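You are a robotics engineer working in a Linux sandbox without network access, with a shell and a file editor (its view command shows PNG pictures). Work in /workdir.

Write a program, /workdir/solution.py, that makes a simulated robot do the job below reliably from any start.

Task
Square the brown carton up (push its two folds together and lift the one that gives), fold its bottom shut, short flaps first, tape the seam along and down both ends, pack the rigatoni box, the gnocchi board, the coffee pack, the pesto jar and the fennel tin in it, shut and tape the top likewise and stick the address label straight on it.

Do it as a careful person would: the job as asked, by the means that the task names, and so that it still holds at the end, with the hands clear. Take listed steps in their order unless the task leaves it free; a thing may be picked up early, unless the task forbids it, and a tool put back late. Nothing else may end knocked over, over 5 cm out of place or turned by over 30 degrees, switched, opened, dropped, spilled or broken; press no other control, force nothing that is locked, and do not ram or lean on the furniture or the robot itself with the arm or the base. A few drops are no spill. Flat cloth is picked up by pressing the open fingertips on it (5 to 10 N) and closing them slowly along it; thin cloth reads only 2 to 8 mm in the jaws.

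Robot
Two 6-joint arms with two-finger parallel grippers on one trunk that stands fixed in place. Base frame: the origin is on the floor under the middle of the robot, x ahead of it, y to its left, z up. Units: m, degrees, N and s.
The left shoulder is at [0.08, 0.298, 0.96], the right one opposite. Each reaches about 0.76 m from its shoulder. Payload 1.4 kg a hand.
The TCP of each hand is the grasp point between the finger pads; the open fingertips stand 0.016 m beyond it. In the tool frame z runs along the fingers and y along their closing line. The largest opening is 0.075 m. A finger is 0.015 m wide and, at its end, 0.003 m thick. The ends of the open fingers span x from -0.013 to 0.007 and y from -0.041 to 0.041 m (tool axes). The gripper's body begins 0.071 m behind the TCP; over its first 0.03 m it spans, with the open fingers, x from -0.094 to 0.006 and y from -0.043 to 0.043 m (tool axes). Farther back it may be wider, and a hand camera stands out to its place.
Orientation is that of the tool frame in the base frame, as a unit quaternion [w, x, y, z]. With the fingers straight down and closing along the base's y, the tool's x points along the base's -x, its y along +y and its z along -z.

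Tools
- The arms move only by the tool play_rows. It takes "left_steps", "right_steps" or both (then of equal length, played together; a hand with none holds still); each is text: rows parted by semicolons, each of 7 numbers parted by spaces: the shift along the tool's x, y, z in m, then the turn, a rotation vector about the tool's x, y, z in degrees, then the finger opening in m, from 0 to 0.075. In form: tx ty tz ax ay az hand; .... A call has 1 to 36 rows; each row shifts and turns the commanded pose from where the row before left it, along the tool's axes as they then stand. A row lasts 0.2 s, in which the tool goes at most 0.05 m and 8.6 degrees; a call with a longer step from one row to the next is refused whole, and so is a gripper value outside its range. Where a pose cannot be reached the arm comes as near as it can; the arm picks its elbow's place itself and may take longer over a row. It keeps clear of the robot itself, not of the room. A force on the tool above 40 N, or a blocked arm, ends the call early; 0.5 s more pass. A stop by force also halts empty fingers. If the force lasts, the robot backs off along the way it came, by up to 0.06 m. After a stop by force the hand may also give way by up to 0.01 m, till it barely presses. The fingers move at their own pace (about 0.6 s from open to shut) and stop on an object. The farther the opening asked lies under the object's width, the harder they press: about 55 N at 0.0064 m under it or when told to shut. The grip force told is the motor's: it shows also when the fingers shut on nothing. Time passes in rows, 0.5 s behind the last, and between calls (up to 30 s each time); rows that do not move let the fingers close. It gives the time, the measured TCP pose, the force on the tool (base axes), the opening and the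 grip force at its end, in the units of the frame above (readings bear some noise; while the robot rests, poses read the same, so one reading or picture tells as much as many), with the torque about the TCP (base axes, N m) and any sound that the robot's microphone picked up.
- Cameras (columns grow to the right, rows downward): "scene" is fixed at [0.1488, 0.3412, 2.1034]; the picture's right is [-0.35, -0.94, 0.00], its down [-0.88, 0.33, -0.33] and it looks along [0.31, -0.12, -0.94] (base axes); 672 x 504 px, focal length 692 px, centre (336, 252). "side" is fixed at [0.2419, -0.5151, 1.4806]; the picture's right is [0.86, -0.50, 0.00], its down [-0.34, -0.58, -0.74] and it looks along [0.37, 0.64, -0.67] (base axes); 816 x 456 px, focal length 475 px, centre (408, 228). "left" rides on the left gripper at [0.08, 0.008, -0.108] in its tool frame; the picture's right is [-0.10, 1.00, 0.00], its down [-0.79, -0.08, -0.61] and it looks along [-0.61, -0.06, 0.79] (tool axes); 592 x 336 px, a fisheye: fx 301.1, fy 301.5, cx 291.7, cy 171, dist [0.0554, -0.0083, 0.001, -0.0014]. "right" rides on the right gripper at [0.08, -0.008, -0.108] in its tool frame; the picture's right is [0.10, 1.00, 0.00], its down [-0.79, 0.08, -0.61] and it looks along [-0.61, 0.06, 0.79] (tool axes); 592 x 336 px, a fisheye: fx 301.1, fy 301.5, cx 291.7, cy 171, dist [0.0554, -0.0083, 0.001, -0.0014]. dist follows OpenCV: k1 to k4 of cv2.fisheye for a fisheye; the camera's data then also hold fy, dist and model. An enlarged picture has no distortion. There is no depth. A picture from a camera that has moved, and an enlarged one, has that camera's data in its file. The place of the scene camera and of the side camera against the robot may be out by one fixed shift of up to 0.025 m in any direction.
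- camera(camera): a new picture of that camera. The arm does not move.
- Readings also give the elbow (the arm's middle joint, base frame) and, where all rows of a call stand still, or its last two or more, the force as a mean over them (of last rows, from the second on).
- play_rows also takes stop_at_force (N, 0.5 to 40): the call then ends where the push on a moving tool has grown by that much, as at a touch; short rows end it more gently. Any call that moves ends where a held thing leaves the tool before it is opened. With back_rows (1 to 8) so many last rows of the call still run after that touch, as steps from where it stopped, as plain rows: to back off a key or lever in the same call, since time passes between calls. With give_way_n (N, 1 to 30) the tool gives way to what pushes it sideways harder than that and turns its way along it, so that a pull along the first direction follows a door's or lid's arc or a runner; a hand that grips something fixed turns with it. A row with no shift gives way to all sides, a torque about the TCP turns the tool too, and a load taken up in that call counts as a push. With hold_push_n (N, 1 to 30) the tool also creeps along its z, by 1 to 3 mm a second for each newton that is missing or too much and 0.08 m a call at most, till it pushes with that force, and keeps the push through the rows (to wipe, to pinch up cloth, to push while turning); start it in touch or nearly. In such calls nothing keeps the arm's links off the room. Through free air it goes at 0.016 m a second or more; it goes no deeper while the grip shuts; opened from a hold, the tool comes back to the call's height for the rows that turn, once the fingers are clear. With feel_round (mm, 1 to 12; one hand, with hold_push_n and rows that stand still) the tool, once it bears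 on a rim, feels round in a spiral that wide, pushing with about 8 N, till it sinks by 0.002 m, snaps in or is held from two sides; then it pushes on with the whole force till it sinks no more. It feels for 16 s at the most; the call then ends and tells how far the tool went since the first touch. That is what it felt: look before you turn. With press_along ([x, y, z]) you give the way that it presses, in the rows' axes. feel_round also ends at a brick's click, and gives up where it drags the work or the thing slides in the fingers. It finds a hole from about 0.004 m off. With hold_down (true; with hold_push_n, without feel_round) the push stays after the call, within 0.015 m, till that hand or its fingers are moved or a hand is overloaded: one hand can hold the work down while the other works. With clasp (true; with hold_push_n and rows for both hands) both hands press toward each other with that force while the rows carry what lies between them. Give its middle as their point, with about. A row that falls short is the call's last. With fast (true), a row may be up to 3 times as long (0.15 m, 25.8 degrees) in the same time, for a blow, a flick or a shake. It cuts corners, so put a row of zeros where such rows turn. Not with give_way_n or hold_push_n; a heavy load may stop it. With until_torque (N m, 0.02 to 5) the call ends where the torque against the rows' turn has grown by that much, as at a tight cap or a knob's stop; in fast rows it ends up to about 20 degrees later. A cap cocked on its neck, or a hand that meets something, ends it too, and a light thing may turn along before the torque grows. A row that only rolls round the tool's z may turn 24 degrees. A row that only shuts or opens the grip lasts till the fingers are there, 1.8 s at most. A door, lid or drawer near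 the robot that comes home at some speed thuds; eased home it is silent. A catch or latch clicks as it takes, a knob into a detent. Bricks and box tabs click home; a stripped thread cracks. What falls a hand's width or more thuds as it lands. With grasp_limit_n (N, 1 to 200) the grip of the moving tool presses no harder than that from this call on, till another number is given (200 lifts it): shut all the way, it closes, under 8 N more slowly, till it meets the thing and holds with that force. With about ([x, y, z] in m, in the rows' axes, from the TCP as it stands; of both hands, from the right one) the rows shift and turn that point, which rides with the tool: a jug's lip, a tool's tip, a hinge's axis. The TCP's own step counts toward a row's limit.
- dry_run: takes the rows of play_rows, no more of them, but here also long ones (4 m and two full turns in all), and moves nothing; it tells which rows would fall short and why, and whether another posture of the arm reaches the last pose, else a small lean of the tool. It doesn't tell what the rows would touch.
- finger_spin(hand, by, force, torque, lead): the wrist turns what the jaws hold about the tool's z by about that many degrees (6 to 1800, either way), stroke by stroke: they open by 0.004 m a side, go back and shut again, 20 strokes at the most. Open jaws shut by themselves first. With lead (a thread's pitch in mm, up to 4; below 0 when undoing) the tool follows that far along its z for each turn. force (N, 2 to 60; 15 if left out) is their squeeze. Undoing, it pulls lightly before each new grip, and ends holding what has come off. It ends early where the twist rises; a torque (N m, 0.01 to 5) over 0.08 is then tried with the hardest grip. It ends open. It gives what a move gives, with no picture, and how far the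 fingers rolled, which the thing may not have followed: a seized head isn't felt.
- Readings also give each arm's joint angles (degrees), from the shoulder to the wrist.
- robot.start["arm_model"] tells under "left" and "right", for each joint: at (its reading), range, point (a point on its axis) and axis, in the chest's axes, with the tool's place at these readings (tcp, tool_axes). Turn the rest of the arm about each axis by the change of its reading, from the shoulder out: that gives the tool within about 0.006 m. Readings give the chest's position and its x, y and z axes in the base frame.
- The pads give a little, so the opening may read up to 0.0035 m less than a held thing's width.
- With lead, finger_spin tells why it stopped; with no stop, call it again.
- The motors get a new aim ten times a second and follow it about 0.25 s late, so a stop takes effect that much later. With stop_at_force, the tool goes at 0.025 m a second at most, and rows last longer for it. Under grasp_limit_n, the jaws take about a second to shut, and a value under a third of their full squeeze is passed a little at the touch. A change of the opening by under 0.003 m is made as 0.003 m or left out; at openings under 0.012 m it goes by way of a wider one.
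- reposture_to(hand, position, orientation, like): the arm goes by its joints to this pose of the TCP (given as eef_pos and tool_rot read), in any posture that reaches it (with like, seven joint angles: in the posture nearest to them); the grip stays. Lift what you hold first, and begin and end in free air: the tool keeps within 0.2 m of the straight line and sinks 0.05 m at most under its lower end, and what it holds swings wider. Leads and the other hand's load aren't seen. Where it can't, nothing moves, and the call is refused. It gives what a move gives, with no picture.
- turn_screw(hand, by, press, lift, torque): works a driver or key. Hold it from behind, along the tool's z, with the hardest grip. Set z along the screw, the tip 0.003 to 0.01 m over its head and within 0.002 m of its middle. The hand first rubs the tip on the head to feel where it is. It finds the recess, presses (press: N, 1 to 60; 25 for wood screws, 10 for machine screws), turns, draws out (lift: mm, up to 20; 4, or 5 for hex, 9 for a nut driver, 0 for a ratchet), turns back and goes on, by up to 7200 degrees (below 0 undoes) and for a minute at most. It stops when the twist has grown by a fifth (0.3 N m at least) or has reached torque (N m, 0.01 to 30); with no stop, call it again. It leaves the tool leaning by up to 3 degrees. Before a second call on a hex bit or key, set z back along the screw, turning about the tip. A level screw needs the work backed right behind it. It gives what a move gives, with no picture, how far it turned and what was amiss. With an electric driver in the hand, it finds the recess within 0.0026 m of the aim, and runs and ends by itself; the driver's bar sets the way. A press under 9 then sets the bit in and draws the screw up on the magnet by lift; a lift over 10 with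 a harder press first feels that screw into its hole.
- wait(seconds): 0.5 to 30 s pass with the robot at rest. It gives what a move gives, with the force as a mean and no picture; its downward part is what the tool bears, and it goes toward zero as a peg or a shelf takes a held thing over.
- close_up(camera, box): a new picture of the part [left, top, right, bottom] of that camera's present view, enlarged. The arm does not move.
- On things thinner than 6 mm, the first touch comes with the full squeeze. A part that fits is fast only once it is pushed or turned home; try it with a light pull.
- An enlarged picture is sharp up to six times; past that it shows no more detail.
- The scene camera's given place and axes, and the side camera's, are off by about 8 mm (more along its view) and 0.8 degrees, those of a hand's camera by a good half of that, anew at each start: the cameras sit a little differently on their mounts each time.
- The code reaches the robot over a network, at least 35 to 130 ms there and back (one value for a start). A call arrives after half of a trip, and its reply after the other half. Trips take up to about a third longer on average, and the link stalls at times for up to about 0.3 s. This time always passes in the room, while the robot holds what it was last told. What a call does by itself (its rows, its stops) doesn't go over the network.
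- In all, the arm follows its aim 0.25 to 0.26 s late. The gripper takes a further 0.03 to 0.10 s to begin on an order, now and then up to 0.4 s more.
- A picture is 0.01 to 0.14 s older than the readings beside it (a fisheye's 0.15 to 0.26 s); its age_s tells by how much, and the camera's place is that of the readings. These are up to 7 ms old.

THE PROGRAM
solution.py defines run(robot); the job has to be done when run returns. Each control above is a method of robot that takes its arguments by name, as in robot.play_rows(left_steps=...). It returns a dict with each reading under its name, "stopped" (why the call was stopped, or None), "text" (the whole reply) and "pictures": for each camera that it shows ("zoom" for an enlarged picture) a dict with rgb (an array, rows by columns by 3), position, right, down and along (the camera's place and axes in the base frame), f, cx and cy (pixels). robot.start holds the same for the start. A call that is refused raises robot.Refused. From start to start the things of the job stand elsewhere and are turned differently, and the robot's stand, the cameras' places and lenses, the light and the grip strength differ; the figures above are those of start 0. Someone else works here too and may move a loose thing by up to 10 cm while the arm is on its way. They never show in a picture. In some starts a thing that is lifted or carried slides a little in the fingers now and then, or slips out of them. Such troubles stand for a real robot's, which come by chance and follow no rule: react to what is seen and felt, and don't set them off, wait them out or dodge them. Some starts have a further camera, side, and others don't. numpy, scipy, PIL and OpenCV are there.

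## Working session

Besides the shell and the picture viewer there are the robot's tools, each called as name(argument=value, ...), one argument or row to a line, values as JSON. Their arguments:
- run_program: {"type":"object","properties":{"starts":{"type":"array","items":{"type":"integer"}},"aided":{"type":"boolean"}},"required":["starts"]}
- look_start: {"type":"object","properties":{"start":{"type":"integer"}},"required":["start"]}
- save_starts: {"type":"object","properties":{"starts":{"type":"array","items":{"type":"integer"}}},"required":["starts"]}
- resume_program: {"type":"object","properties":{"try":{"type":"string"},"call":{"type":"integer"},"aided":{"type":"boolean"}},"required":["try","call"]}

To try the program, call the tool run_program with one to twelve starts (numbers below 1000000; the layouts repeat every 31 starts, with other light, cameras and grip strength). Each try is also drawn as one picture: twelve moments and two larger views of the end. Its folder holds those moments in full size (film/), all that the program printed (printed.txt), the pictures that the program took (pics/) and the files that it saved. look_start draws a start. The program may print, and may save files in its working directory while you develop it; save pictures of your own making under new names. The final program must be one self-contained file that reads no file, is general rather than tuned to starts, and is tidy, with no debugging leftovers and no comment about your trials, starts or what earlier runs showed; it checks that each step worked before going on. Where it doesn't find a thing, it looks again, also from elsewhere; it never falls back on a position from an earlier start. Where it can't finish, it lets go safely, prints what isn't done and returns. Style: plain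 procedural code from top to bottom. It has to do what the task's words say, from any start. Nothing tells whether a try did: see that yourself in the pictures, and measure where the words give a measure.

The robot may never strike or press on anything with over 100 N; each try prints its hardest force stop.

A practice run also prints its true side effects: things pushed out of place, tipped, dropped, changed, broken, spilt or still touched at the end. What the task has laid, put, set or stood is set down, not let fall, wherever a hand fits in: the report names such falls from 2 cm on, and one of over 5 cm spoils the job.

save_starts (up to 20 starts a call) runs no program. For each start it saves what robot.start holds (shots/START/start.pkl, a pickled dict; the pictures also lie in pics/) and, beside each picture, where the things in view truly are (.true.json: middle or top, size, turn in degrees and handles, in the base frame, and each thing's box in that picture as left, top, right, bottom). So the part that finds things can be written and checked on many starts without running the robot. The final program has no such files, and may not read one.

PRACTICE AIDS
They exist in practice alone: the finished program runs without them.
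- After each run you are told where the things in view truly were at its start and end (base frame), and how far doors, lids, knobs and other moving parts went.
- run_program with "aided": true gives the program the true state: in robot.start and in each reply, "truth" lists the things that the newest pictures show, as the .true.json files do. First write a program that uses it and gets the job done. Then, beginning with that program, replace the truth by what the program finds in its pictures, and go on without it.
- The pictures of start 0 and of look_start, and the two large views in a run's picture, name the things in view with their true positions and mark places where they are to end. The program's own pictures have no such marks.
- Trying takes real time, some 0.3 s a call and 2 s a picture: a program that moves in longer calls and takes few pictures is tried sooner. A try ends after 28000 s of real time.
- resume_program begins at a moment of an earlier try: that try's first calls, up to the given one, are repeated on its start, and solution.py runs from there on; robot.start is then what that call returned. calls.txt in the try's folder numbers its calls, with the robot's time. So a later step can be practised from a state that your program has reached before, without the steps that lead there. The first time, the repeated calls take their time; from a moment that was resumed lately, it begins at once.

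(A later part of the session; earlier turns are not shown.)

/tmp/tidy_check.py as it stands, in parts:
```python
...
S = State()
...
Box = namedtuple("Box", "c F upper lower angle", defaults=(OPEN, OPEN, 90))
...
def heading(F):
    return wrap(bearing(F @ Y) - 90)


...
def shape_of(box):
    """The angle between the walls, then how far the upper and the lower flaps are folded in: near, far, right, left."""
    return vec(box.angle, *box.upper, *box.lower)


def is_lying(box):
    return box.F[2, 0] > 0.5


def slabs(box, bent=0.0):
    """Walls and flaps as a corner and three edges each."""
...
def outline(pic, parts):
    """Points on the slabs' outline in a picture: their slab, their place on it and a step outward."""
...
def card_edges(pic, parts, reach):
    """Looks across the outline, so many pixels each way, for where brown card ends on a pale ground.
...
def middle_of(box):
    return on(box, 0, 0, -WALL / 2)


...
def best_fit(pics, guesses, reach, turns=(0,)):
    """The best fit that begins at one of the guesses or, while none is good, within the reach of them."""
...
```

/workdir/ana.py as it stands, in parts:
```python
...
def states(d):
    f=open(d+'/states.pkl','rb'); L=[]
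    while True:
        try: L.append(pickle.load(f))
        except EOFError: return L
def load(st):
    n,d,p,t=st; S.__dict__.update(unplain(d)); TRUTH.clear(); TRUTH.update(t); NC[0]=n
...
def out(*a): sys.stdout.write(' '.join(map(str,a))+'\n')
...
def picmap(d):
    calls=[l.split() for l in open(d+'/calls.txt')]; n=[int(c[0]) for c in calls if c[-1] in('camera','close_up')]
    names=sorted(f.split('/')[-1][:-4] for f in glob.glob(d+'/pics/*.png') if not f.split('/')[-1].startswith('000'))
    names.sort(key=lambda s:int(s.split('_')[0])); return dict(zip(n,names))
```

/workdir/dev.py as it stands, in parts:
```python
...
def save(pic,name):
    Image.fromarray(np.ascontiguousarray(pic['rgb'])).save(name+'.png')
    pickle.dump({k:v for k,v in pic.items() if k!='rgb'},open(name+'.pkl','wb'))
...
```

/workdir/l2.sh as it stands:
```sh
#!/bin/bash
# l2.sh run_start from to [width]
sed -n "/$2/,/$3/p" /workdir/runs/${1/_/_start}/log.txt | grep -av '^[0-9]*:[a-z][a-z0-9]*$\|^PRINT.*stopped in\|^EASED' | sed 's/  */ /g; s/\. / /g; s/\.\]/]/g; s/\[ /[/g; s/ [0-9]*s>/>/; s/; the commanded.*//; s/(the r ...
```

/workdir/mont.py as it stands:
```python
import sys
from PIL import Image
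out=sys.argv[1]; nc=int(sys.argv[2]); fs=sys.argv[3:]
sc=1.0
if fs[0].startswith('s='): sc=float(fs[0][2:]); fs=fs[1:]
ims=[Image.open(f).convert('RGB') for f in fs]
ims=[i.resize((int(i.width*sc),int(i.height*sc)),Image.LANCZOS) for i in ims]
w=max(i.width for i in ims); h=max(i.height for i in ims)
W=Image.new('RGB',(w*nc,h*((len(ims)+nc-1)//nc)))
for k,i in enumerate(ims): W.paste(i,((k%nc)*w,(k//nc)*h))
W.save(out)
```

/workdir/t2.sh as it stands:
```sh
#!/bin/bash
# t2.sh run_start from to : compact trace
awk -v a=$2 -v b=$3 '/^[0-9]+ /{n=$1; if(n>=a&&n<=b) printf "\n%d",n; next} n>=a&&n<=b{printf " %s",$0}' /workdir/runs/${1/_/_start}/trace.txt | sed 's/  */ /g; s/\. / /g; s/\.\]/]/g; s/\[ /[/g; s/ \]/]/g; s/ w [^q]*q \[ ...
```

```bash
cd /workdir; export OMP_NUM_THREADS=1 OPENBLAS_NUM_THREADS=1; cat > vloc.py <<'E'
import sys
exec(open('ana.py').read())
def getloc(d,n):
    st=[s for s in states(d) if s[0]<=n][-1]; load(st)
    P,G,T,g,nc=pickle.load(open(d+'/loc_%03d.pkl'%n,'rb'))
    pics=[dict(p,rgb=cv2.imdecode(p['rgb'],1).astype(np.float32)) for p in P]
    return pics,[Box(*x) for x in G]
def draw(pics,box,shape=None,reach=5):
    ims=[]
    for pic in pics:
        im=np.clip(pic['rgb'],0,255).astype(np.uint8).copy()
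        parts=slabs(box,0 if shape is None else shape-shape_of(box))
        _,_,uv,_=outline(pic,parts)
        sc=0.001*pic["f"]/np.linalg.norm(middle_of(box)-pic["position"])
        e=card_edges(pic,parts,max(3,reach*sc))
        for u in uv: cv2.circle(im,tuple(int(x) for x in u),2,(255,0,255),-1)
        for u in e[2]: cv2.circle(im,tuple(int(x) for x in u),2,(0,255,0),-1)
        ims.append(cv2.resize(im,(int(im.shape[1]*340/im.shape[0]),340)))
    return np.hstack(ims)
if __name__=='__main__':
    rows=[]
    for a in sys.argv[1:]:
        r,s,n=a.split('_'); d='runs/%s_start%s'%(r,s)
        pics,G=getloc(d,int(n))
        for k,g in enumerate(G):
            f=best_fit(pics,[g],0.06); out(a,k,'lying' if is_lying(g) else 'stand',middle_of(g).round(3),'->',middle_of(f.box).round(3),round(heading(f.box.F)),'%.2f'%f.support,f.shape.round(0))
            if k<2: rows.append(draw(pics,f.box,f.shape))
    w=max(r.shape[1] for r in rows)
    Image.fromarray(np.vstack([np.pad(r,((0,0),(0,w-r.shape[1]),(0,0))) for r in rows])).save('v/m.png')
E
python3 vloc.py 074_93_270 074_94_106; ./l2.sh 074_93 '<s0' '<s2' 600;  ./l2.sh 074_94 '' '<s1' 600
```

```text
074_93_270 0 stand [ 0.42  -0.15   0.799] -> [ 0.412 -0.152  0.799] -1 0.48 [90.  0. -0.  1.  0. 90. 90. 90. 90.]
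074_93_270 1 lying [ 0.45  -0.15   0.828] -> [ 0.446 -0.151  0.828] 0 0.53 [90.  0.  0. -0. -1. 90. 90. 90. 90.]
074_93_270 2 lying [ 0.435 -0.069  0.828] -> [ 0.446 -0.151  0.828] 0 0.53 [90.  0.  0. -0. -1. 90. 90. 90. 90.]
074_94_106 0 stand [ 0.46  -0.1    0.882] -> [ 0.457 -0.103  0.882] 16 0.25 [87. -1.  0. -0. -0.  0. -0.  0.  0.]
074_94_106 1 lying [ 0.49  -0.1    0.828] -> [ 0.5   -0.103  0.828] -1 0.16 [95. -0.  0.  0.  0.  0. -0. -0. -0.]
074_94_106 2 lying [ 0.447 -0.221  0.828] -> [ 0.497 -0.156  0.828] 5 0.13 [90.  0.  0. -0. -0.  0.  0.  0. -0.]
074_94_106 3 stand [ 0.46  -0.1    0.882] -> [ 0.435 -0.09   0.882] 3 0.25 [70.  0.  0. -1.  0. -0.  0.  0.  0.]
074_94_106 4 stand [ 0.46  -0.1    0.882] -> [ 0.453 -0.104  0.882] 21 0.20 [110.  -0.  -0.  -0.   0.   0.  -0.   0.   0.]
<s0 58>|room 55 40 [-0.08 -0.02 -0 ] 0|L67 43,-5/0 s0.97 a2|low 0.00|L80 43,-5/1 s0.87 a19|L92 43,-5/-0 s0.79|<s1 92>|L104 45,-4/0 s0.53|<s2 104>
sed: -e expression #1, char 0: no previous regular expression
```

View /workdir/v/m.png

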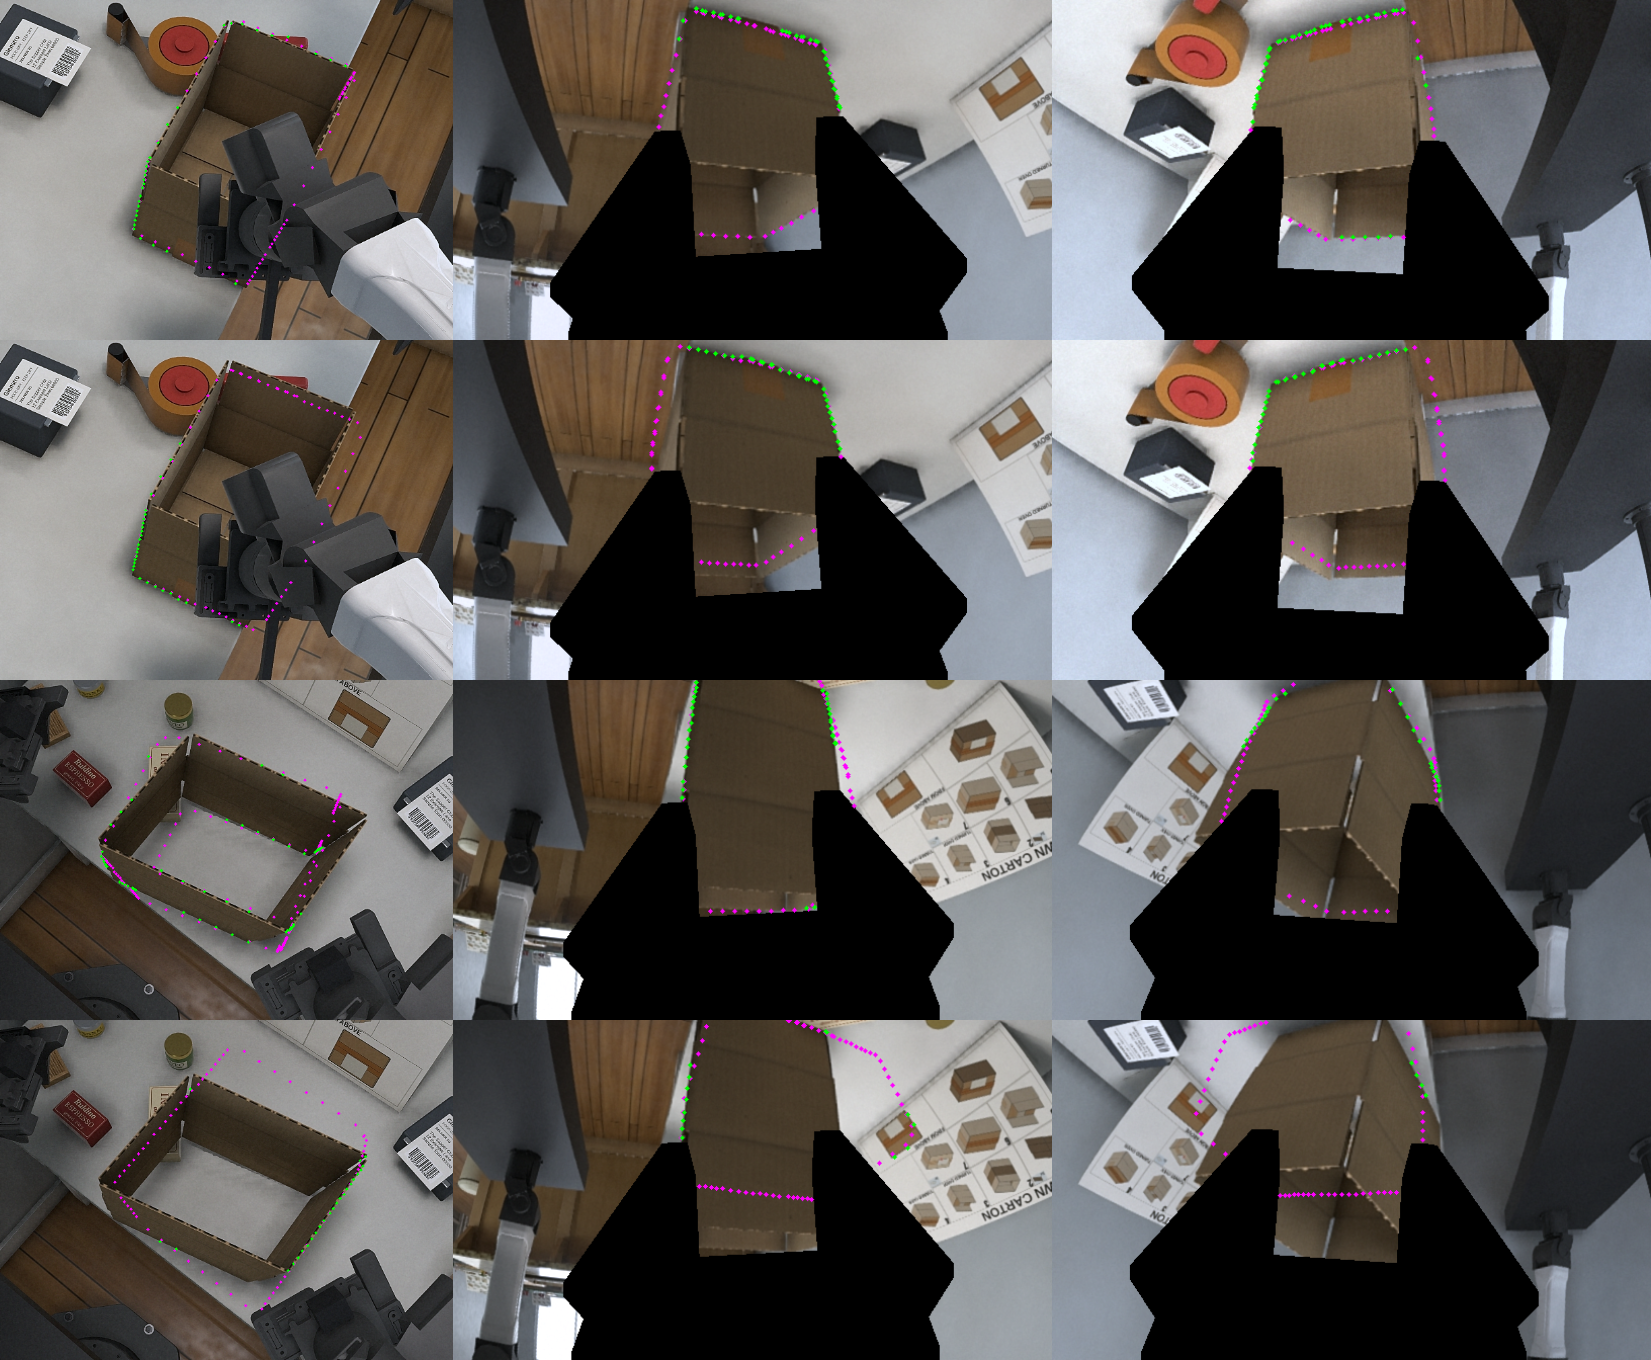

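```bash
cd /workdir; export OMP_NUM_THREADS=1 OPENBLAS_NUM_THREADS=1; head -30 runs/074_start94/log.txt | cut -c1-200; head -12 runs/074_start93/log.txt | cut -c1-200; cat > t.py <<'E'
exec(open('ana.py').read())
d='runs/074_start94'
st=[s for s in states(d) if s[0]<=92][-1]; load(st)
for k,v in S.goods.items(): out(k,v.p.round(3),round(v.yaw),round(v.score,2),S.shapes[k].size)
out(S.label,S.edge,S.bounds)
E
python3 t.py; python3 mont.py v/m.png 2 s=1 runs/074_start94/p093_hang.png runs/074_start94/film/08_145s.png runs/074_start94/film/09_180s.png
```

```text
cal [0. 0. 0.] 0.0 [array([ 1. ,  0.8, -1.2, -2. ,  1.9, -2. ]), array([ 0.3,  0.2, -0.5, -1.1,  0.4, -3.6])]
gun 1.51 0.48 9
gun 1.45 1.47 9
<s0 54 75s>
room 120 45 [-0.08  -0.02  -0.974] -0.1
L63 45,-23/1 s0.87 a2
low 0.006
L77 45,-23/1 s0.82 a20
L89 45,-22/0 s0.73
<s1 89 148s>
94:hang
L106 39,-11/-1 g1 s0.31 off [-124.  -11.]
111:hang
!! 121 stopped in row 5 (left hand): the arm was blocked (forearm on something outside); the commanded pose is now th
122:STOP 
PRINT 122 Stopped: stopped in row 5 (left hand): the arm was blocked (forearm on something outside); the commanded pose is now the measured one
!! 123 the left forearm leant on something, up to 24 N | hardest press of base, trunk or arm so far: 109 N
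!! 124 stopped in row 2 (left hand): the arm was blocked (forearm on something outside); the commanded pose is now th
125:STOP 
PRINT 125 Not done (stopped in row 2 (left hand): the arm was blocked (forearm on something outside); the commanded pose is now the measured one): standing it bottom up, folding the bottom, taping the
stand_on_flaps stand_up locate locate
!! 126 the left forearm leant on something, up to 36 N | hardest press of base, trunk or arm so far: 117 N
!! 127 the left forearm leant on something, up to 14 N | hardest press of base, trunk or arm so far: 117 N
!! 128 hardest press of base, trunk or arm so far: 117 N
!! 129 hardest press of base, trunk or arm so far: 117 N
EASED right 72 break_creases [ 0.44 -0.45  0.95] [-28.  61.  23. 107.  66. -28.] 23deg 0mm
EASED right 120 tried [ 0.11 -0.32  1.01] [ -51.  -44.  123.  110.   69. -120.] 98deg 0mm
EASED right 123 get_to [ 0.11 -0.32  1.01] [ -47.  -45.  123.  109.   70. -118.] 84deg 0mm
END 129 286.6
cal [0. 0. 0.] 0.0 [array([ 0.5,  0.1, -0.2, -0.6,  1. , -0.8]), array([-0.3,  0.3, -0.5,  1.5, -1.3, -1.8])]
seek rig 1.19
rig 1.38 
gun 1.36 1.51 8
<s0 58 84s>
room 55 40 [-0.08 -0.02 -0.  ] 0
L67 43,-5/0 s0.97 a2
low 0.003
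L80 43,-5/1 s0.87 a19
L92 43,-5/-0 s0.79
<s1 92 155s>
97:hang
fennel tin [0.592 0.321 0.78 ] 0 1.69 (0.054,)
pesto jar [0.637 0.142 0.793] 0 1.77 (0.05,)
coffee pack [0.441 0.202 0.78 ] 85 1.67 (0.085, 0.05)
gnocchi board [0.492 0.35  0.756] 67 1.72 (0.12, 0.052)
rigatoni box [0.516 0.079 0.782] 38 1.53 (0.125, 0.052)
Find(p=array([ 0.725, -0.321,  0.815]), yaw=np.float64(-17.000000000000007), score=1.804309368133545) 0.33500000000000024 [0.715 0.45 ]
```

View /workdir/v/m.png

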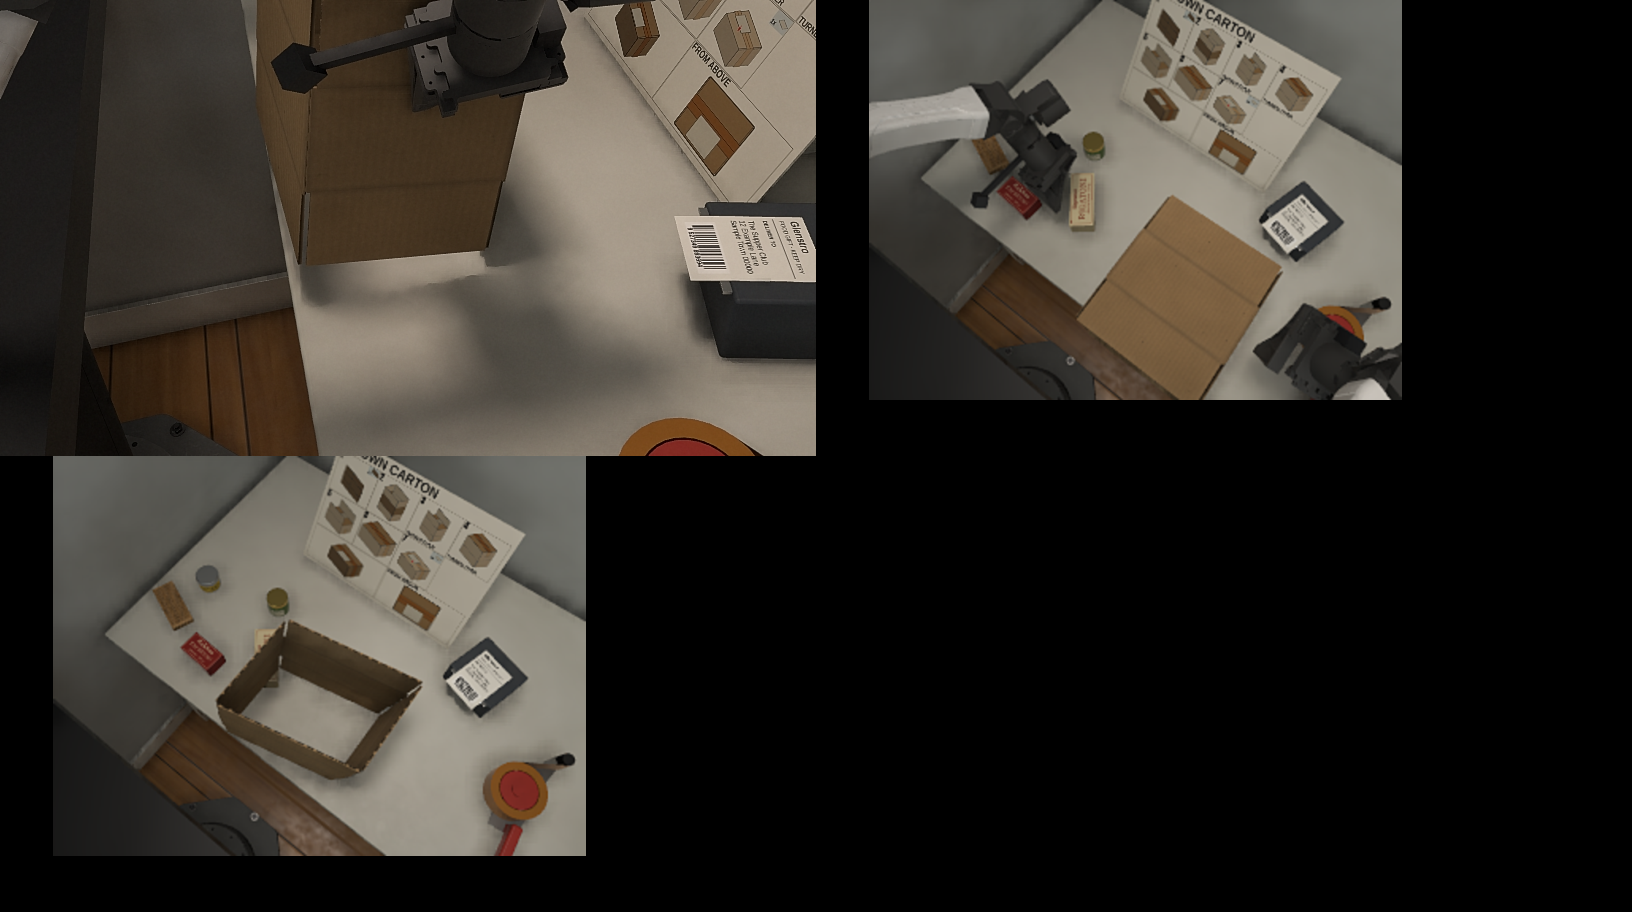

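```bash
cd /workdir; for s in 95 96 97 98 99 101 102 103 104 105; do echo "== $s"; grep -v -E "^(L[0-9]+ .*s0\.[6-9]|gun |up |on |sunk|edge|end |over |far wall|cut |back |handle|EASED|low|room|cal|[0-9]+:(hang|half|down|label|taken|pinch|hooked))" runs/074_start$s/log.txt | cut -c1-110 | tr '\n' '|' | cut -c1-1700; echo; done
```

```text
== 95
<s0 52 71s>|<s1 86 146s>|<s2 98 167s>|<s3 138 243s>|<turn0 149 264s>|sight 0.86 [ 1. -9.]|!! 196 heard: snap|marks [ 2  6 32] [21 18 20 19] [35 36 35 35]|<s4 225 411s>|<s5 249 452s>|l rig 1.5/-4/1|r rig 1.1/16/-0|PRINT 270 Stopped: the rigatoni box is not in the jaws|r rig 1.3/-2/2|in [ 1.  1. -1.]|l gno 1.6/-5/2|r gno 1.3/-2/3|in [ 0.  0. -0.]|l cof 1.7/-3/1|seek cof 1.56|r cof 1.2/-2/3|!! 345 stopped in row 8 (right hand): the held thing left the tool; the commanded pose is now the measured one|346:STOP |PRINT 346 Stopped: stopped in row 8 (right hand): the held thing left the tool; the commanded pose is now the |seek cof 1.53|r cof 1.2/-1/3|in [ 0.  0. -0.]|l fen 1.3/-3/-1|r fen 1.6/-1/-6|in [ 1.  0. -0.]|l pes 1.4/-1/2|seek pes 1.56|r pes 1.6/2/-8|in [-1.  0.  0.]|<s6 439 827s>|<s7 494 924s>|<turn1 505 945s>|sight 0.87 [-1. -1.]|!! 552 heard: snap|marks [26 29 30] [12 11 11 11] [34 35 33 32]|<s8 581 1092s>|label add 1.70|<label 588 1099s>|still 1.72 0|label w 0.0001|left 0.45|stuck 1.95 [-1.  4.  0.] -0.5|END 622 1161.1|

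== 96
<s0 52 74s>|<s1 77 132s>|<s2 89 152s>|<s3 129 229s>|<turn0 140 250s>|!! 154 stopped in row 9 (right hand): the held thing left the tool; the commanded pose is now the measured one|155:STOP |PRINT 155 Stopped: stopped in row 9 (right hand): the held thing left the tool; the commanded pose is now the |!! 157 left hand out of reach, approached as far as the arm can: row 1 (row 1: the arm can't take that pose fr|158:STOP |!! 177 stopped in row 23 (right hand): the held thing left the tool; the commanded pose is now the measured on|178:STOP |PRINT 178 Stopped: stopped in row 23 (right hand): the held thing left the tool; the commanded pose is now the|<turn0 201 369s>|sight 0.84 [  4. -11.]|sight 0.84 [-0.  2.]|further 0.116|!! 251 heard: snap|marks [ 3  6 28] [15 14 14 14] [38 35 33 32]|<s4 280 520s>|L292 44,-7/0 s0.59|<s5 304 565s>|l rig 1.5/-5/2|r rig 1.2/3/2|in [-1.  3. -1.]|l cof 1.5/4/9|seek cof 1.42|r cof 1.3/1/3|in [-1.  3.  2.]|l gno 1.4/-7/0|r gno 1.4/4/1|in [-2.  2.  1.]|l pes 1.7/-3/-2|seek pes 1.28|r pes 1.6/3/-7|in [-3.  2.  0.]|l fen 0.7/-17/-2|!! 438 stopped in row 5 (left hand): the held thing left the tool; the commanded pose is now the measured one|439:STOP |PRINT 439 Stopped: stopped in row 5 (left hand): the held thing left the tool; the commanded pose is now the m|l fen 0.7/-18/1|r fen 1.7/3/-3|in [-1. -1. -1.]|<s6 476 897s>|<s7 539 1008s>|<turn1 550 1028s>|!! 560 stopped in row 1 (right hand): the held thing left the tool; the commanded pose is now the measured one|561:STOP |PRINT 561 Stopped: stopped in row 1 (right hand): the held thing left the tool; the commanded pose is now the |<turn1 586 1102s>|sight 0.84 [-2. -6.]|!! 633 heard: snap|marks [6 6 6] 

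== 97
<s0 54 80s>|<s1 79 140s>|<s2 102 181s>|<s3 143 262s>|<turn0 154 283s>|sight 0.88 [-4. -6.]|!! 201 heard: snap|marks [20 21 21] [15 15 16 16] [25 23 22 22]|<s4 232 441s>|<s5 256 484s>|l fen 1.6/-1/-1|r fen 1.6/7/-2|in [ 2. -0. -1.]|l rig 1.3/-8/2|r rig 1.2/3/1|in [ 0. -0. -0.]|l gno 1.5/-3/1|r gno 1.3/1/1|in [ 0. -2.  0.]|l pes 1.4/-7/2|r pes 1.7/6/-2|in [ 0. -0. -1.]|l cof 0.9/-8/7|r cof 1.1/0/2|in [ 2. -0. -1.]|<s6 400 788s>|<s7 463 903s>|<turn1 474 924s>|sight 0.86 [-7. -5.]|!! 521 heard: snap, rip, snap, rip, snap, rip, snap|marks [19 21 23] [13 11 10  9] [36 35 33 32]|<s8 552 1085s>|label add 1.87|<label 559 1092s>|still 1.87 0|label w 0.0002|left 0.41|stuck 1.93 [-4.  8.  0.] -0.5|END 593 1158.8|

== 98
<s0 54 80s>|<s1 88 154s>|<s2 100 176s>|<s3 140 256s>|<turn0 151 279s>|sight 0.86 [-5. -3.]|!! 198 heard: snap|marks [7 9 9] [20 21 21 20] [27 28 27 27]|<s4 227 430s>|<s5 251 472s>|r pes 1.5/-2/0|in [ 0. -1. -2.]|l rig 1.5/-1/1|r rig 1.2/9/5|in [2. 2. 0.]|l fen 1.4/-2/-0|r fen 0.9/-1/-1|in [ 3. -0.  1.]|l cof 1.7/-2/-0|r cof 1.3/-2/5|in [ 2.  2. -1.]|l gno 1.6/-2/0|r gno 1.3/-1/5|in [ 1.  1. -2.]|<s6 382 741s>|<s7 445 857s>|<turn1 456 878s>|sight 0.86 [-9.  4.]|!! 503 heard: snap, rip, snap|marks [ 7  9 10] [13 12 12 11] [37 36 36 34]|<s8 532 1030s>|label add 1.62|<label 539 1037s>|still 1.66 0|label w 0.0002|left 0.49|stuck 1.92 [-3. -0.  0.] 0.2|END 573 1102.7|

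== 99
seek pes 1.55|<s0 60 89s>|<s1 94 164s>|<s2 117 205s>|<s3 157 284s>|<turn0 168 305s>|sight 0.90 [-2. -2.]|!! 215 heard: snap|marks [10 12 13] [31 30 30 30] [38 37 36 37]|<s4 246 463s>|<s5 270 505s>|r pes 1.6/9/-8|in [-1. -1. -4.]|l cof 1.6/-3/-1|r cof 1.3/1/0|in [ 1.  1. -2.]|l rig 1.4/-5/-1|r rig 1.2/8/1|in [ 1.  1. -2.]|l gno 1.5/-4/6|r gno 1.5/1/1|in [ 1.  1. -0.]|l fen 0.4/-34/-30|PRINT 378 Stopped: the fennel tin is not where it was seen|l fen 1.2/-7/1|r fen 1.3/9/0|in [ 1. -0. -2.]|<s6 413 791s>|<s7 468 892s>|<turn1 479 913s>|sight 0.85 [-7.  2.]|!! 524 heard: snap, rip|!! 526 heard: snap|marks [ 8  8 11] [20 19 18 18] [45 44 43 42]|<s8 557 1072s>|label add 1.71|<label 564 1079s>|still 1.72 0|label w 0.0002|left 0.59|stuck 1.95 [2. 9. 0.] -0.5|END 598 1146.5|

== 101
<s0 54 81s>|<s1 87 152s>|L104 41,-7/4 s0.38|<s2 104 219s>|L149 42,-7/3 s0.39 [57. 59.]|<s3 149 347s>|L165 42,-11/50 s0.50 [53. 53.]|<turn0 165 380s>|sight 0.92 [-5.  8.]|!! 212 heard: snap|L228 42,-11/50 s0.52|L239 45,-9/1 s0.50|marks [30 31 32] [30 29 30 30] [37 36 35 35]|<s4 243 542s>|L272 42,-17/2 s0.47|<s5 272 596s>|l rig 1.0/-3/1|r rig 1.2/1/4|in [-0.  2. -3.]|l cof 1.7/-2/1|r cof 1.3/3/3|in [2. 1. 1.]|l fen 1.3/-0/3|seek fen 0.84|r fen 0.8/4/-2|in [2. 3. 0.]|l gno 1.2/-5/-1|r gno 1.1/2/4|in [ 1. -1. -0.]|l pes 0.7/-41/9|PRINT 396 Stopped: the pesto jar is not where it was seen|l pes 0.7/-44/10|r pes 1.2/0/-2|in [ 1.  1. -1.]|L431 42,-17/2 s0.45|<s6 431 916s>|L442 42,-6/1 s0.43|L446 42,-6/1 s0.45 [ 5. -2.]|L459 42,-6/1 s0.45 [ 5. 10.]|L505 42,-6/1 s0.47 [50. 53.]|<s7 505 1060s>|L516 45,-11/47 s0.53 [46. 50.]|<turn1 516 1085s>|sight 0.89 [-6.  3.]|!! 563 heard: snap|L579 45,-11/47 s0.55|marks [28 28 28] [20 18 18 18] [45 43 44 44]|<s8 594 1247s>|label add 1.75|L601 46,-4/-13 s0.56|<label 601 1254s>|still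 1.74 0|label w 0.0|left 0.48|stuck 1.95 [1. 4. 0.] -0.8|END 635 1318.1|

== 102
<s0 52 70s>|<s1 86 143s>|<s2 98 164s>|<s3 138 239s>|<turn0 149 260s>|sight 0.87 [-2.  0.]|!! 197 heard: snap|marks [ 2 39 40] [19 18 18 18] [26 26 25 25]|<s4 226 406s>|<s5 250 447s>|l cof 1.6/-2/2|cof 1.38 |r cof 1.3/-2/4|in [-1.  0. -1.]|l gno 1.5/-3/3|r gno 1.4/-1/5|in [-0. -1.  0.]|l rig 1.4/-5/1|r rig 1.3/-1/4|in [-1. -0. -0.]|l pes 1.3/-7/-0|r pes 1.7/1/-7|in [-2.  4.  1.]|l fen 0.5/-6/-0|PRINT 368 Stopped: the fennel tin is not where it was seen|l fen 0.5/-7/0|r fen 1.6/2/-4|in [-1. -0. -1.]|<s6 403 744s>|L426 42,-6/0 s0.56 [-1. -0.]|<s7 465 854s>|<turn1 476 874s>|sight 0.87 [-0. -3.]|!! 524 heard: snap|marks [35 35 36] [12 11 11 10] [36 35 33 32]|<s8 553 1023s>|label add 1.75|<label 560 1030s>|still 1.75 0|label w 0.0001|left 0.43|stuck 1.96 [-5.  3.  0.] 0.1|END 594 1092.1|

== 103
seek cof 1.59|<s0 58 87s>|<s1 82 144s>|<s2 94 165s>|<s3 134 244s>|<turn0 145 266s>|sight 0.87 [-1. -0.]|!! 194 heard: snap|marks [ 7  8 10] [16 16 15 16] [36 35 34 34]|<s4 223 420s>|<s5 258 481s>|cof 1.35 |l rig 1.5/-2/1|cof 1.36 |r rig 1.3/3/-1|in [ 1.  2. -0.]|cof 1.36 |l pes 1.7/-5/3|cof 1.35 |r pes 1.6/-3/-3|in [-1.  0. -2.]|cof 1.36 |l cof 1.7/-1/2|cof 1.32 |r cof 1.2/1/0|in [ 2.  0. -0.]|l fen 1.5/-0/-1|r fen 1.6/-0/-3|in [ 1. -1. -0.]|l gno 1.6/3/1|r gno 1.4/2/-1|in [ 2. -1.  0.]|<s6 402 774s>|<s7 457 874s>|<turn1 468 896s>|sight 0.86 [-2.  8.]|!! 522 heard: snap|marks [ 8  8 11] [11 10 10 10] [37 37 36 34]|<s8 551 1061s>|label add 1.44|<label 558 1069s>|still 1.44 1|label w 0.0|left 0.37|stuck 1.94 [ 1. 11.  0.] -1.9|END 592 1140.6|

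== 104
<s0 52 71s>|<s1 85 146s>|L97 40,-4/3 s0.55 off [-16.   1.] a84|<s2 97 168s>|L137 41,-4/2 s0.51 [54. 55.]|<s3 137 252s>|L148 42,-12/50 s0.53 [54. 54.]|<turn0 148 278s>|sight 0.90 [-1. -3.]|!! 195 heard: snap|L211 42,-12/49 s0.52|marks [11 21 45] [13 11 11 14] [33 33 34 35]|<s4 226 437s>|L250 41,-14/1 s0.44|<s5 250 479s>|l pes 1.7/-5/3|!! 261 stopped in row 4 (left hand): the force on the tool passed its limit at 43 N (the readings are from aft|262:STOP |PRINT 262 Stopped: stopped in row 4 (left hand): the force on the tool passed its limit at 43 N (the readings |!! 267 stopped in row 3 (left hand): the force on the tool passed its limit at 47 N (the readings are from aft|268:STOP |l pes 1.7/-4/2|r pes 1.7/2/-3|in [-2. -3. -2.]|l rig 1.5/3/-0|r rig 1.3/1/4|in [-0. -1.  0.]|l fen 1.3/-2/3|r fen 1.7/6/-1|in [-0. -2. -1.]|l cof 1.5/2/-0|r cof 0.5/7/50|PRINT 375 Stopped: the coffee pack is not where it was seen|l cof 1.5/3/-1|!! 387 stopped in row 3 (left hand): the held thing left the tool; the commanded pose is now the measured one|388:STOP |PRINT 388 Stopped: stopped in row 3 (left hand): the held thing left the tool; the commanded pose is now the m|l cof 1.4/5/-6|L413 42,-16/4 s0.50 off [  2. -17.]|r cof 1.4/-1/4|in [0. 0. 1.]|plan gno 6|l gno 1.2/-2/3|PRINT 434 Stopped: the gnocchi board is not in the jaws|l gno 1.4/-2/2|r gno 1.4/1/4|in [-1. -0. -0.]|<s6 469 912s>|L484 42,-6/1 s0.52 [ 5. -0.]|L492 42,-6/1 s0.55 [-0. -2.]|<s7 533 1030s>|<turn1 544 1052s>|sight 0.88 [-1. -6.]|!! 589 heard: snap, rip|!! 591 heard: snap|!! 612 right hand out of reach, approached as far as the arm can: row 1 (row 1: the arm would meet the robot's|613:STOP |PRINT 613 Stopped: out of reach|marks

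== 105
seek pes 0.82|<s0 58 86s>|<s1 92 158s>|<s2 104 179s>|<s3 144 257s>|<turn0 155 278s>|sight 0.88 [1. 2.]|!! 202 heard: snap|marks [ 8 13 20] [14 14 14 13] [21 21 18 19]|<s4 231 425s>|<s5 255 467s>|seek pes 0.82|l fen 1.6/2/2|seek pes 0.82|r fen 1.3/7/-1|in [ 2.  1. -1.]|seek pes 0.82|l rig 1.3/-6/3|seek pes 0.83|seek rig 1.21|r rig 1.2/3/8|in [8. 3. 2.]|seek pes 0.82|l gno 1.4/-1/2|seek pes 0.82|r gno 1.3/3/5|in [2. 1. 1.]|seek pes 0.82|l cof 1.7/-2/2|seek pes 0.82|seek cof 1.33|r cof 1.2/1/7|in [2. 1. 0.]|seek pes 0.82|l pes 0.7/-41/-2|PRINT 433 Stopped: the pesto jar is not where it was seen|seek pes 1.12|l pes 0.7/-44/1|seek pes 1.12|r pes 1.7/1/-7|in [1. 0. 0.]|<s6 480 912s>|<s7 534 1010s>|<turn1 545 1031s>|sight 0.86 [-0.  2.]|!! 592 heard: snap, rip, snap|!! 597 stopped in row 20 (right hand): the held thing left the tool; the commanded pose is now the measured on|598:STOP |PRINT 598 Stopped: stopped in row 20 (right hand): the held thing left the tool; the commanded pose is now the|PRINT 613 Stopped: the tape gun is not where it was seen|PRINT 632 Stopped: the tape gun is not where it was seen|PRINT 649 Not done: the tape gun does not lie as it lay.|marks [ 7 10 16] [12 11 11 11] [30 31 30 30]|<s8 668 1278s>|label add 1.67|<label 675 1285s>|still 1.67 0|label w 0.0002|left 0.42|stuck 1.73 [-4.  0.  0.] -0.1|END 709 1351.2|
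```

```bash
cd /workdir; python3 mont.py v/m.png 4 s=0.62 $(for s in 95 96 97 98 99 101 102 103 104 105; do echo runs/074_start$s/end_s.png; done) runs/074_start105/p597_STOP.png runs/074_start104/p261_STOP.png; ./t2.sh 074_105 590 615 200 | cut -c1-200
```

```text
590 r [.364 -.029 .8] e [0 0 1] ff [4 -7 -1] F [-8 6 -1]
592 r [.363 -.027 .798] e [2 4 2] ff [3 -3 0] F [-4 6 -5]  ['heard: snap, rip, snap']
593 r [.327 .005 .904] e [1 -1 1] ff [0 0 0] F [0 0 -8]
594 l [.514 .069 1.018] e [3 5 1] ff [0 0 0] F [-9 -1 -4]
595 r [.422 -.081 .954] e [-3 -2 0] ff [0 0 0] F [-4 -3 -9]
596 r [.624 -.378 1.005] e [-3 5 6] ff [0 0 0] F [-9 8 -8]
597 r [.635 -.53 .805] e [7 6 91] ff [0 0 0] F [-1 0 0] !! stopped in row 20 (right hand): the held thing left the tool; the commanded pose is now the measured one ['heard: thud', 'stopped in row 20 (
600 l [.516 .074 1.018] e [0 0 0] ff [0 0 0] F [0 0 0]
601 l [.516 .074 1.038] e [0 0 -3] ff [0 0 0] F [-4 -1 -3]
602 r [.457 -.562 .868] e [0 0 0] ff [0 0 0] F [0 0 0]
603 r [.431 -.572 1.008] e [0 0 0] ff [0 0 0] F [-3 7 -2]
604 l [.176 .284 .99] e [3 1 1] ff [0 0 0] F [2 2 2] r [.176 -.284 .99] e [0 0 0] ff [0 0 0] F [1 0 2]
608 r [.449 -.49 .961] e [-1 2 1] ff [0 0 0] F [3 -2 2]
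610 r [.424 -.48 .961] e [0 2 0] ff [0 0 0] F [8 -2 2]
612 r [.467 -.543 .89] e [1 0 1] ff [0 0 0] F [-4 4 0]
615 r [.467 -.543 .89] e [1 0 2] ff [0 0 0] F [0 0 0]
```

View /workdir/v/m.png

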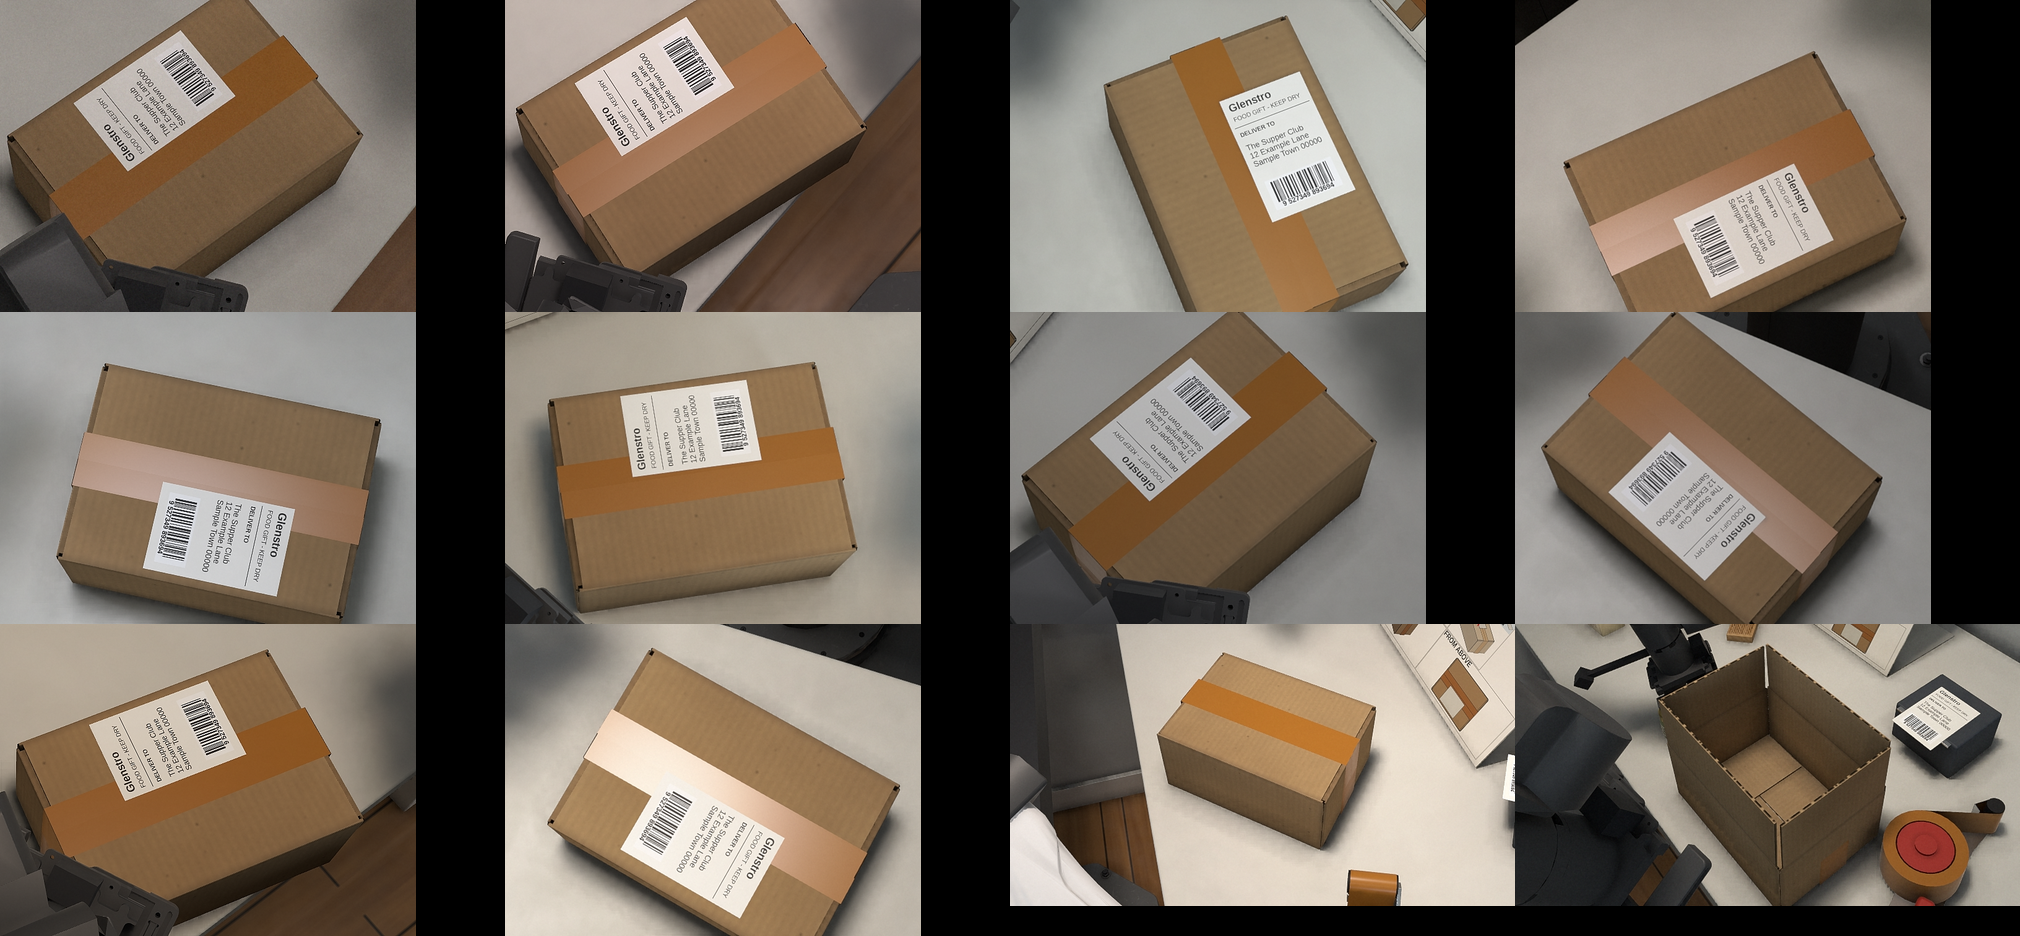

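```bash
cd /workdir; ls runs/074_start105/*STOP* runs/074_start104/*STOP.png; python3 - <<'E'
import sys
sys.argv=['x']
exec(open('ana.py').read())
m=picmap('runs/074_start105'); out({k:v for k,v in m.items() if 596<k<650})
m=picmap('runs/074_start104'); out({k:v for k,v in m.items() if 250<k<275})
E
./t2.sh 074_104 250 270 200 | cut -c1-220; sed -n 698,795p job.py
```

```text
runs/074_start104/p261_STOP.png
runs/074_start104/p267_STOP.png
runs/074_start104/p387_STOP.png
runs/074_start104/p612_STOP.png
runs/074_start105/p597_STOP.pkl
runs/074_start105/p597_STOP.png
{598: '645_zoom', 607: '655_scene', 609: '657_right', 611: '659_right', 613: '661_right', 618: '666_scene', 620: '668_right', 622: '670_right', 624: '672_right', 626: '674_right', 628: '676_right', 630: '678_right', 632: '680_right', 637: '685_scene', 639: '687_right', 641: '689_right', 643: '691_right', 645: '693_right', 647: '695_right', 649: '697_right'}
{252: '290_scene', 253: '291_zoom', 256: '294_left', 262: '300_zoom', 268: '307_zoom', 274: '313_scene'}
251 l [.176 .284 .99] e [0 0 -3] ff [0 0 0] F [1 0 2] r [.176 -.284 .99] e [0 -1 -2] ff [0 0 0] F [0 2 -2]
254 l [.354 .307 .905] e [-4 0 -3] ff [0 0 0] F [-4 -1 -1]
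255 l [.354 .307 .825] e [-2 0 -1] ff [0 0 0] F [0 0 2]
257 l [.372 .311 .757] e [-2 1 -2] ff [0 0 0] F [-1 0 3]
258 l [.372 .311 .757] e [-1 1 -2] ff [0 0 0] F [0 0 1]
259 l [.372 .311 .787] e [-1 1 -3] ff [0 0 0] F [0 0 -3]
260 l [.397 .088 .772] e [0 0 6] ff [0 0 0] F [-4 2 19]
261 l [.397 .088 .754] e [0 0 22] ff [0 0 0] F [-2 0 16] !! stopped in row 4 (left hand): the force on the tool passed its limit at 43 N (the readings are from after the stop); the commanded pose is n
264 l [.397 .088 .856] e [-3 3 -10] ff [0 0 0] F [1 0 -3]
265 l [.372 .311 .835] e [-5 1 -6] ff [0 0 0] F [4 0 -2]
266 l [.372 .311 .777] e [-5 2 -1] ff [0 0 0] F [-4 1 18]
267 l [.372 .311 .757] e [-12 2 14] ff [0 0 0] F [-1 0 0] !! stopped in row 3 (left hand): the force on the tool passed its limit at 47 N (the readings are from after the stop); the commanded pose is 
269 l [.359 .313 .771] e [2 0 0] ff [0 0 0] F [-3 0 1]
270 l [.344 .312 1.013] e [-1 0 -1] ff [0 0 0] F [0 0 -1]
def at_handle(gun, yaw, hand_yaw, up=0.0, grip=None, pivot=HUB, shift=ZERO):
    """The right hand at the handle of the gun, as it lies when turned to that yaw about the pivot."""
    pivot_place = vec(*gun.p[:2], TABLE + 0.029 + up) + rz(gun.yaw) @ (pivot - HUB)
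    return Way(pivot_place + rz(yaw) @ (HANDLE - pivot + shift), rz(hand_yaw) @ S.gun_grasp, grip)


def yaw_in_reach(gun, pivot=HUB):
    """The nearest yaw of the gun at which the wrist can take its handle and the hand keeps clear of the robot's stand."""
    for yaw in gun.yaw + np.arange(60):
        clear = yaw > gun.yaw + 35 or leeway("right", at_handle(gun, gun.yaw, yaw - 3, 0.03, 0.07), [STAND]) > 0.023
        if clear and solve_arm("right", *at_handle(gun, yaw, yaw, pivot=pivot)[:2])[0][5] - S.errors["right"][5] < 113:
            break
    return yaw


def reaches_gun(gun, grasps):
    """Chooses the first of the grasps that is within reach."""
    for grasp in grasps:
        S.gun_grasp = grasp
        held = yaw_in_reach(gun)
        if min(to_spare("right", at_handle(gun, yaw, held)) for yaw in (gun.yaw, held)) > -5:
            return True
    return False


def on_hub(hub, up=0.0, newtons=0.0):
    return tip(hub + (0.008 + up) * Z, tool(bearing(hub - vec(0.06, -0.3, 0)), 35), 0, -newtons * Z)


def drag_gun():
    """Drags a gun that has fallen too far off to its own place, with the shut fingertips on its hub."""
    start, end = S.gun.p, S.gun_home.p + (rz(S.gun_home.yaw) - rz(S.gun.yaw)) @ (HANDLE - HUB) / 2
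    travel({"right": on_hub(start, 0.12)})
    play({"right": [on_hub(start, 0.02)]})
    play({"right": [on_hub(start), on_hub(start, 0, 12), on_hub(end, 0, 12), on_hub(end)]}, step=0.012)
    peek('dragged', c=end)
    play({"right": [on_hub(end, 0.15)]})


def fetch_gun(anyhow=False):
    """Swings the handle round to where the wrist can take it, grips it and lifts the gun. With anyhow, any grasp will do."""
    gun = S.gun if anyhow else find_gun(True)
    if np.linalg.norm(gun.p - S.gun.p) > 0.03 and not S.gun_taken:
        S.gun_home = gun
    S.gun, S.gun_grasp = gun, GUN_GRASP
    if anyhow and not reaches_gun(gun, [GUN_GRASP] + OTHER_GUN_GRASPS):
        return drag_gun()
    yaw, held = gun.yaw, yaw_in_reach(gun)
    travel({"right": at_handle(gun, yaw, held - 3, 0.14, 0.07)}, rest=1)
    seen = hub_of(find_handle(snap("right"), gun.p))
    log('handle %.2f' % seen.score, ((seen.p - gun.p) @ rz(yaw) * 1000)[:2].round(0), wrap(seen.yaw - yaw), held - yaw)
    if S.gun_grasp is GUN_GRASP and (seen.score < 0.9 or np.linalg.norm(seen.p - gun.p) > 0.014):
        doubt(gun.p, "tape gun")
    S.gun_taken = True
    creep = 0.00065 * np.clip(held - yaw - 17, -17, 17) * X
    play({"right": [at_handle(gun, yaw, held - 3, up, shift=creep) for up in (0.05, 0)]}, rest=1)
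    play({"right": [at_handle(gun, turned, held, 0, grip, shift=creep)
                    for turned, grip in (((yaw + held) / 2, 0.05), (held, 0.035), (held, 0))]}, step=0.008, rest=4, grasp_limit_n=200)
    if not 0.018 < width("right") < 0.027:
        raise Stopped("the gun's handle is not in the jaws")
    S.point["right"] = S.roller = -S.gun_grasp.T @ (HANDLE + DROOP)
    S.sources["right"] = S.cmd["right"]
    S.load["right"] = (4.8, S.point["right"] + S.gun_grasp.T @ GUN_MASS)
    play({"right": [at_handle(gun, held, held, 0.05, shift=creep)]}, step=0.012)
    play({"right": [at_handle(gun, held, held, 0.24)]})


def lay_gun_down():
    """Sets the gun down at its own place and pushes its handle back round with the loose jaws."""
    def way(yaw, up=0.0, grip=None, aside=0.0):
        return at_handle(S.gun_home, yaw, held, up, grip, GUN_PIVOT, aside * Y)

    yaw, held = S.gun_home.yaw, yaw_in_reach(S.gun_home, GUN_PIVOT)
    slack = ramp(held - yaw, [0, 8], [0, 0.018])
    play({"right": swing_path("right", way(held, 0.24)) + [way(held, 0.04)]}, step=0.02, swing=5)
    play({"right": [way(held)]}, step=0.008, rest=1)
    unload("right")
    S.gun = S.gun_home
    play({"right": [way(held, 0, 0.03), way((yaw + held) / 2, 0, 0.04), way(yaw, 0, 0.05, slack), way(yaw, 0, 0.07)]}, step=0.008, rest=1)
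    play({"right": [way(yaw, 0.05), way(yaw, 0.22)]})


def return_gun():
    """Puts the gun back till it is seen to lie where it lay."""
    with suppress(Unfinished):
        for tries in range(5):
            if "right" in S.sources:
                tried(lay_gun_down)
            go_to_rest()
            S.gun = find_gun(False)
            log('back', ((S.gun.p - S.gun_home.p) * 1000)[:2].round(0), wrap(S.gun.yaw - S.gun_home.yaw))
            if np.linalg.norm(S.gun.p - S.gun_home.p) < 0.035 and abs(wrap(S.gun.yaw - S.gun_home.yaw)) < 22:
                S.gun_taken = False
                return
            if tries < 4:
                tried(fetch_gun, True)
    print("Not done: the tape gun does not lie as it lay.")
```

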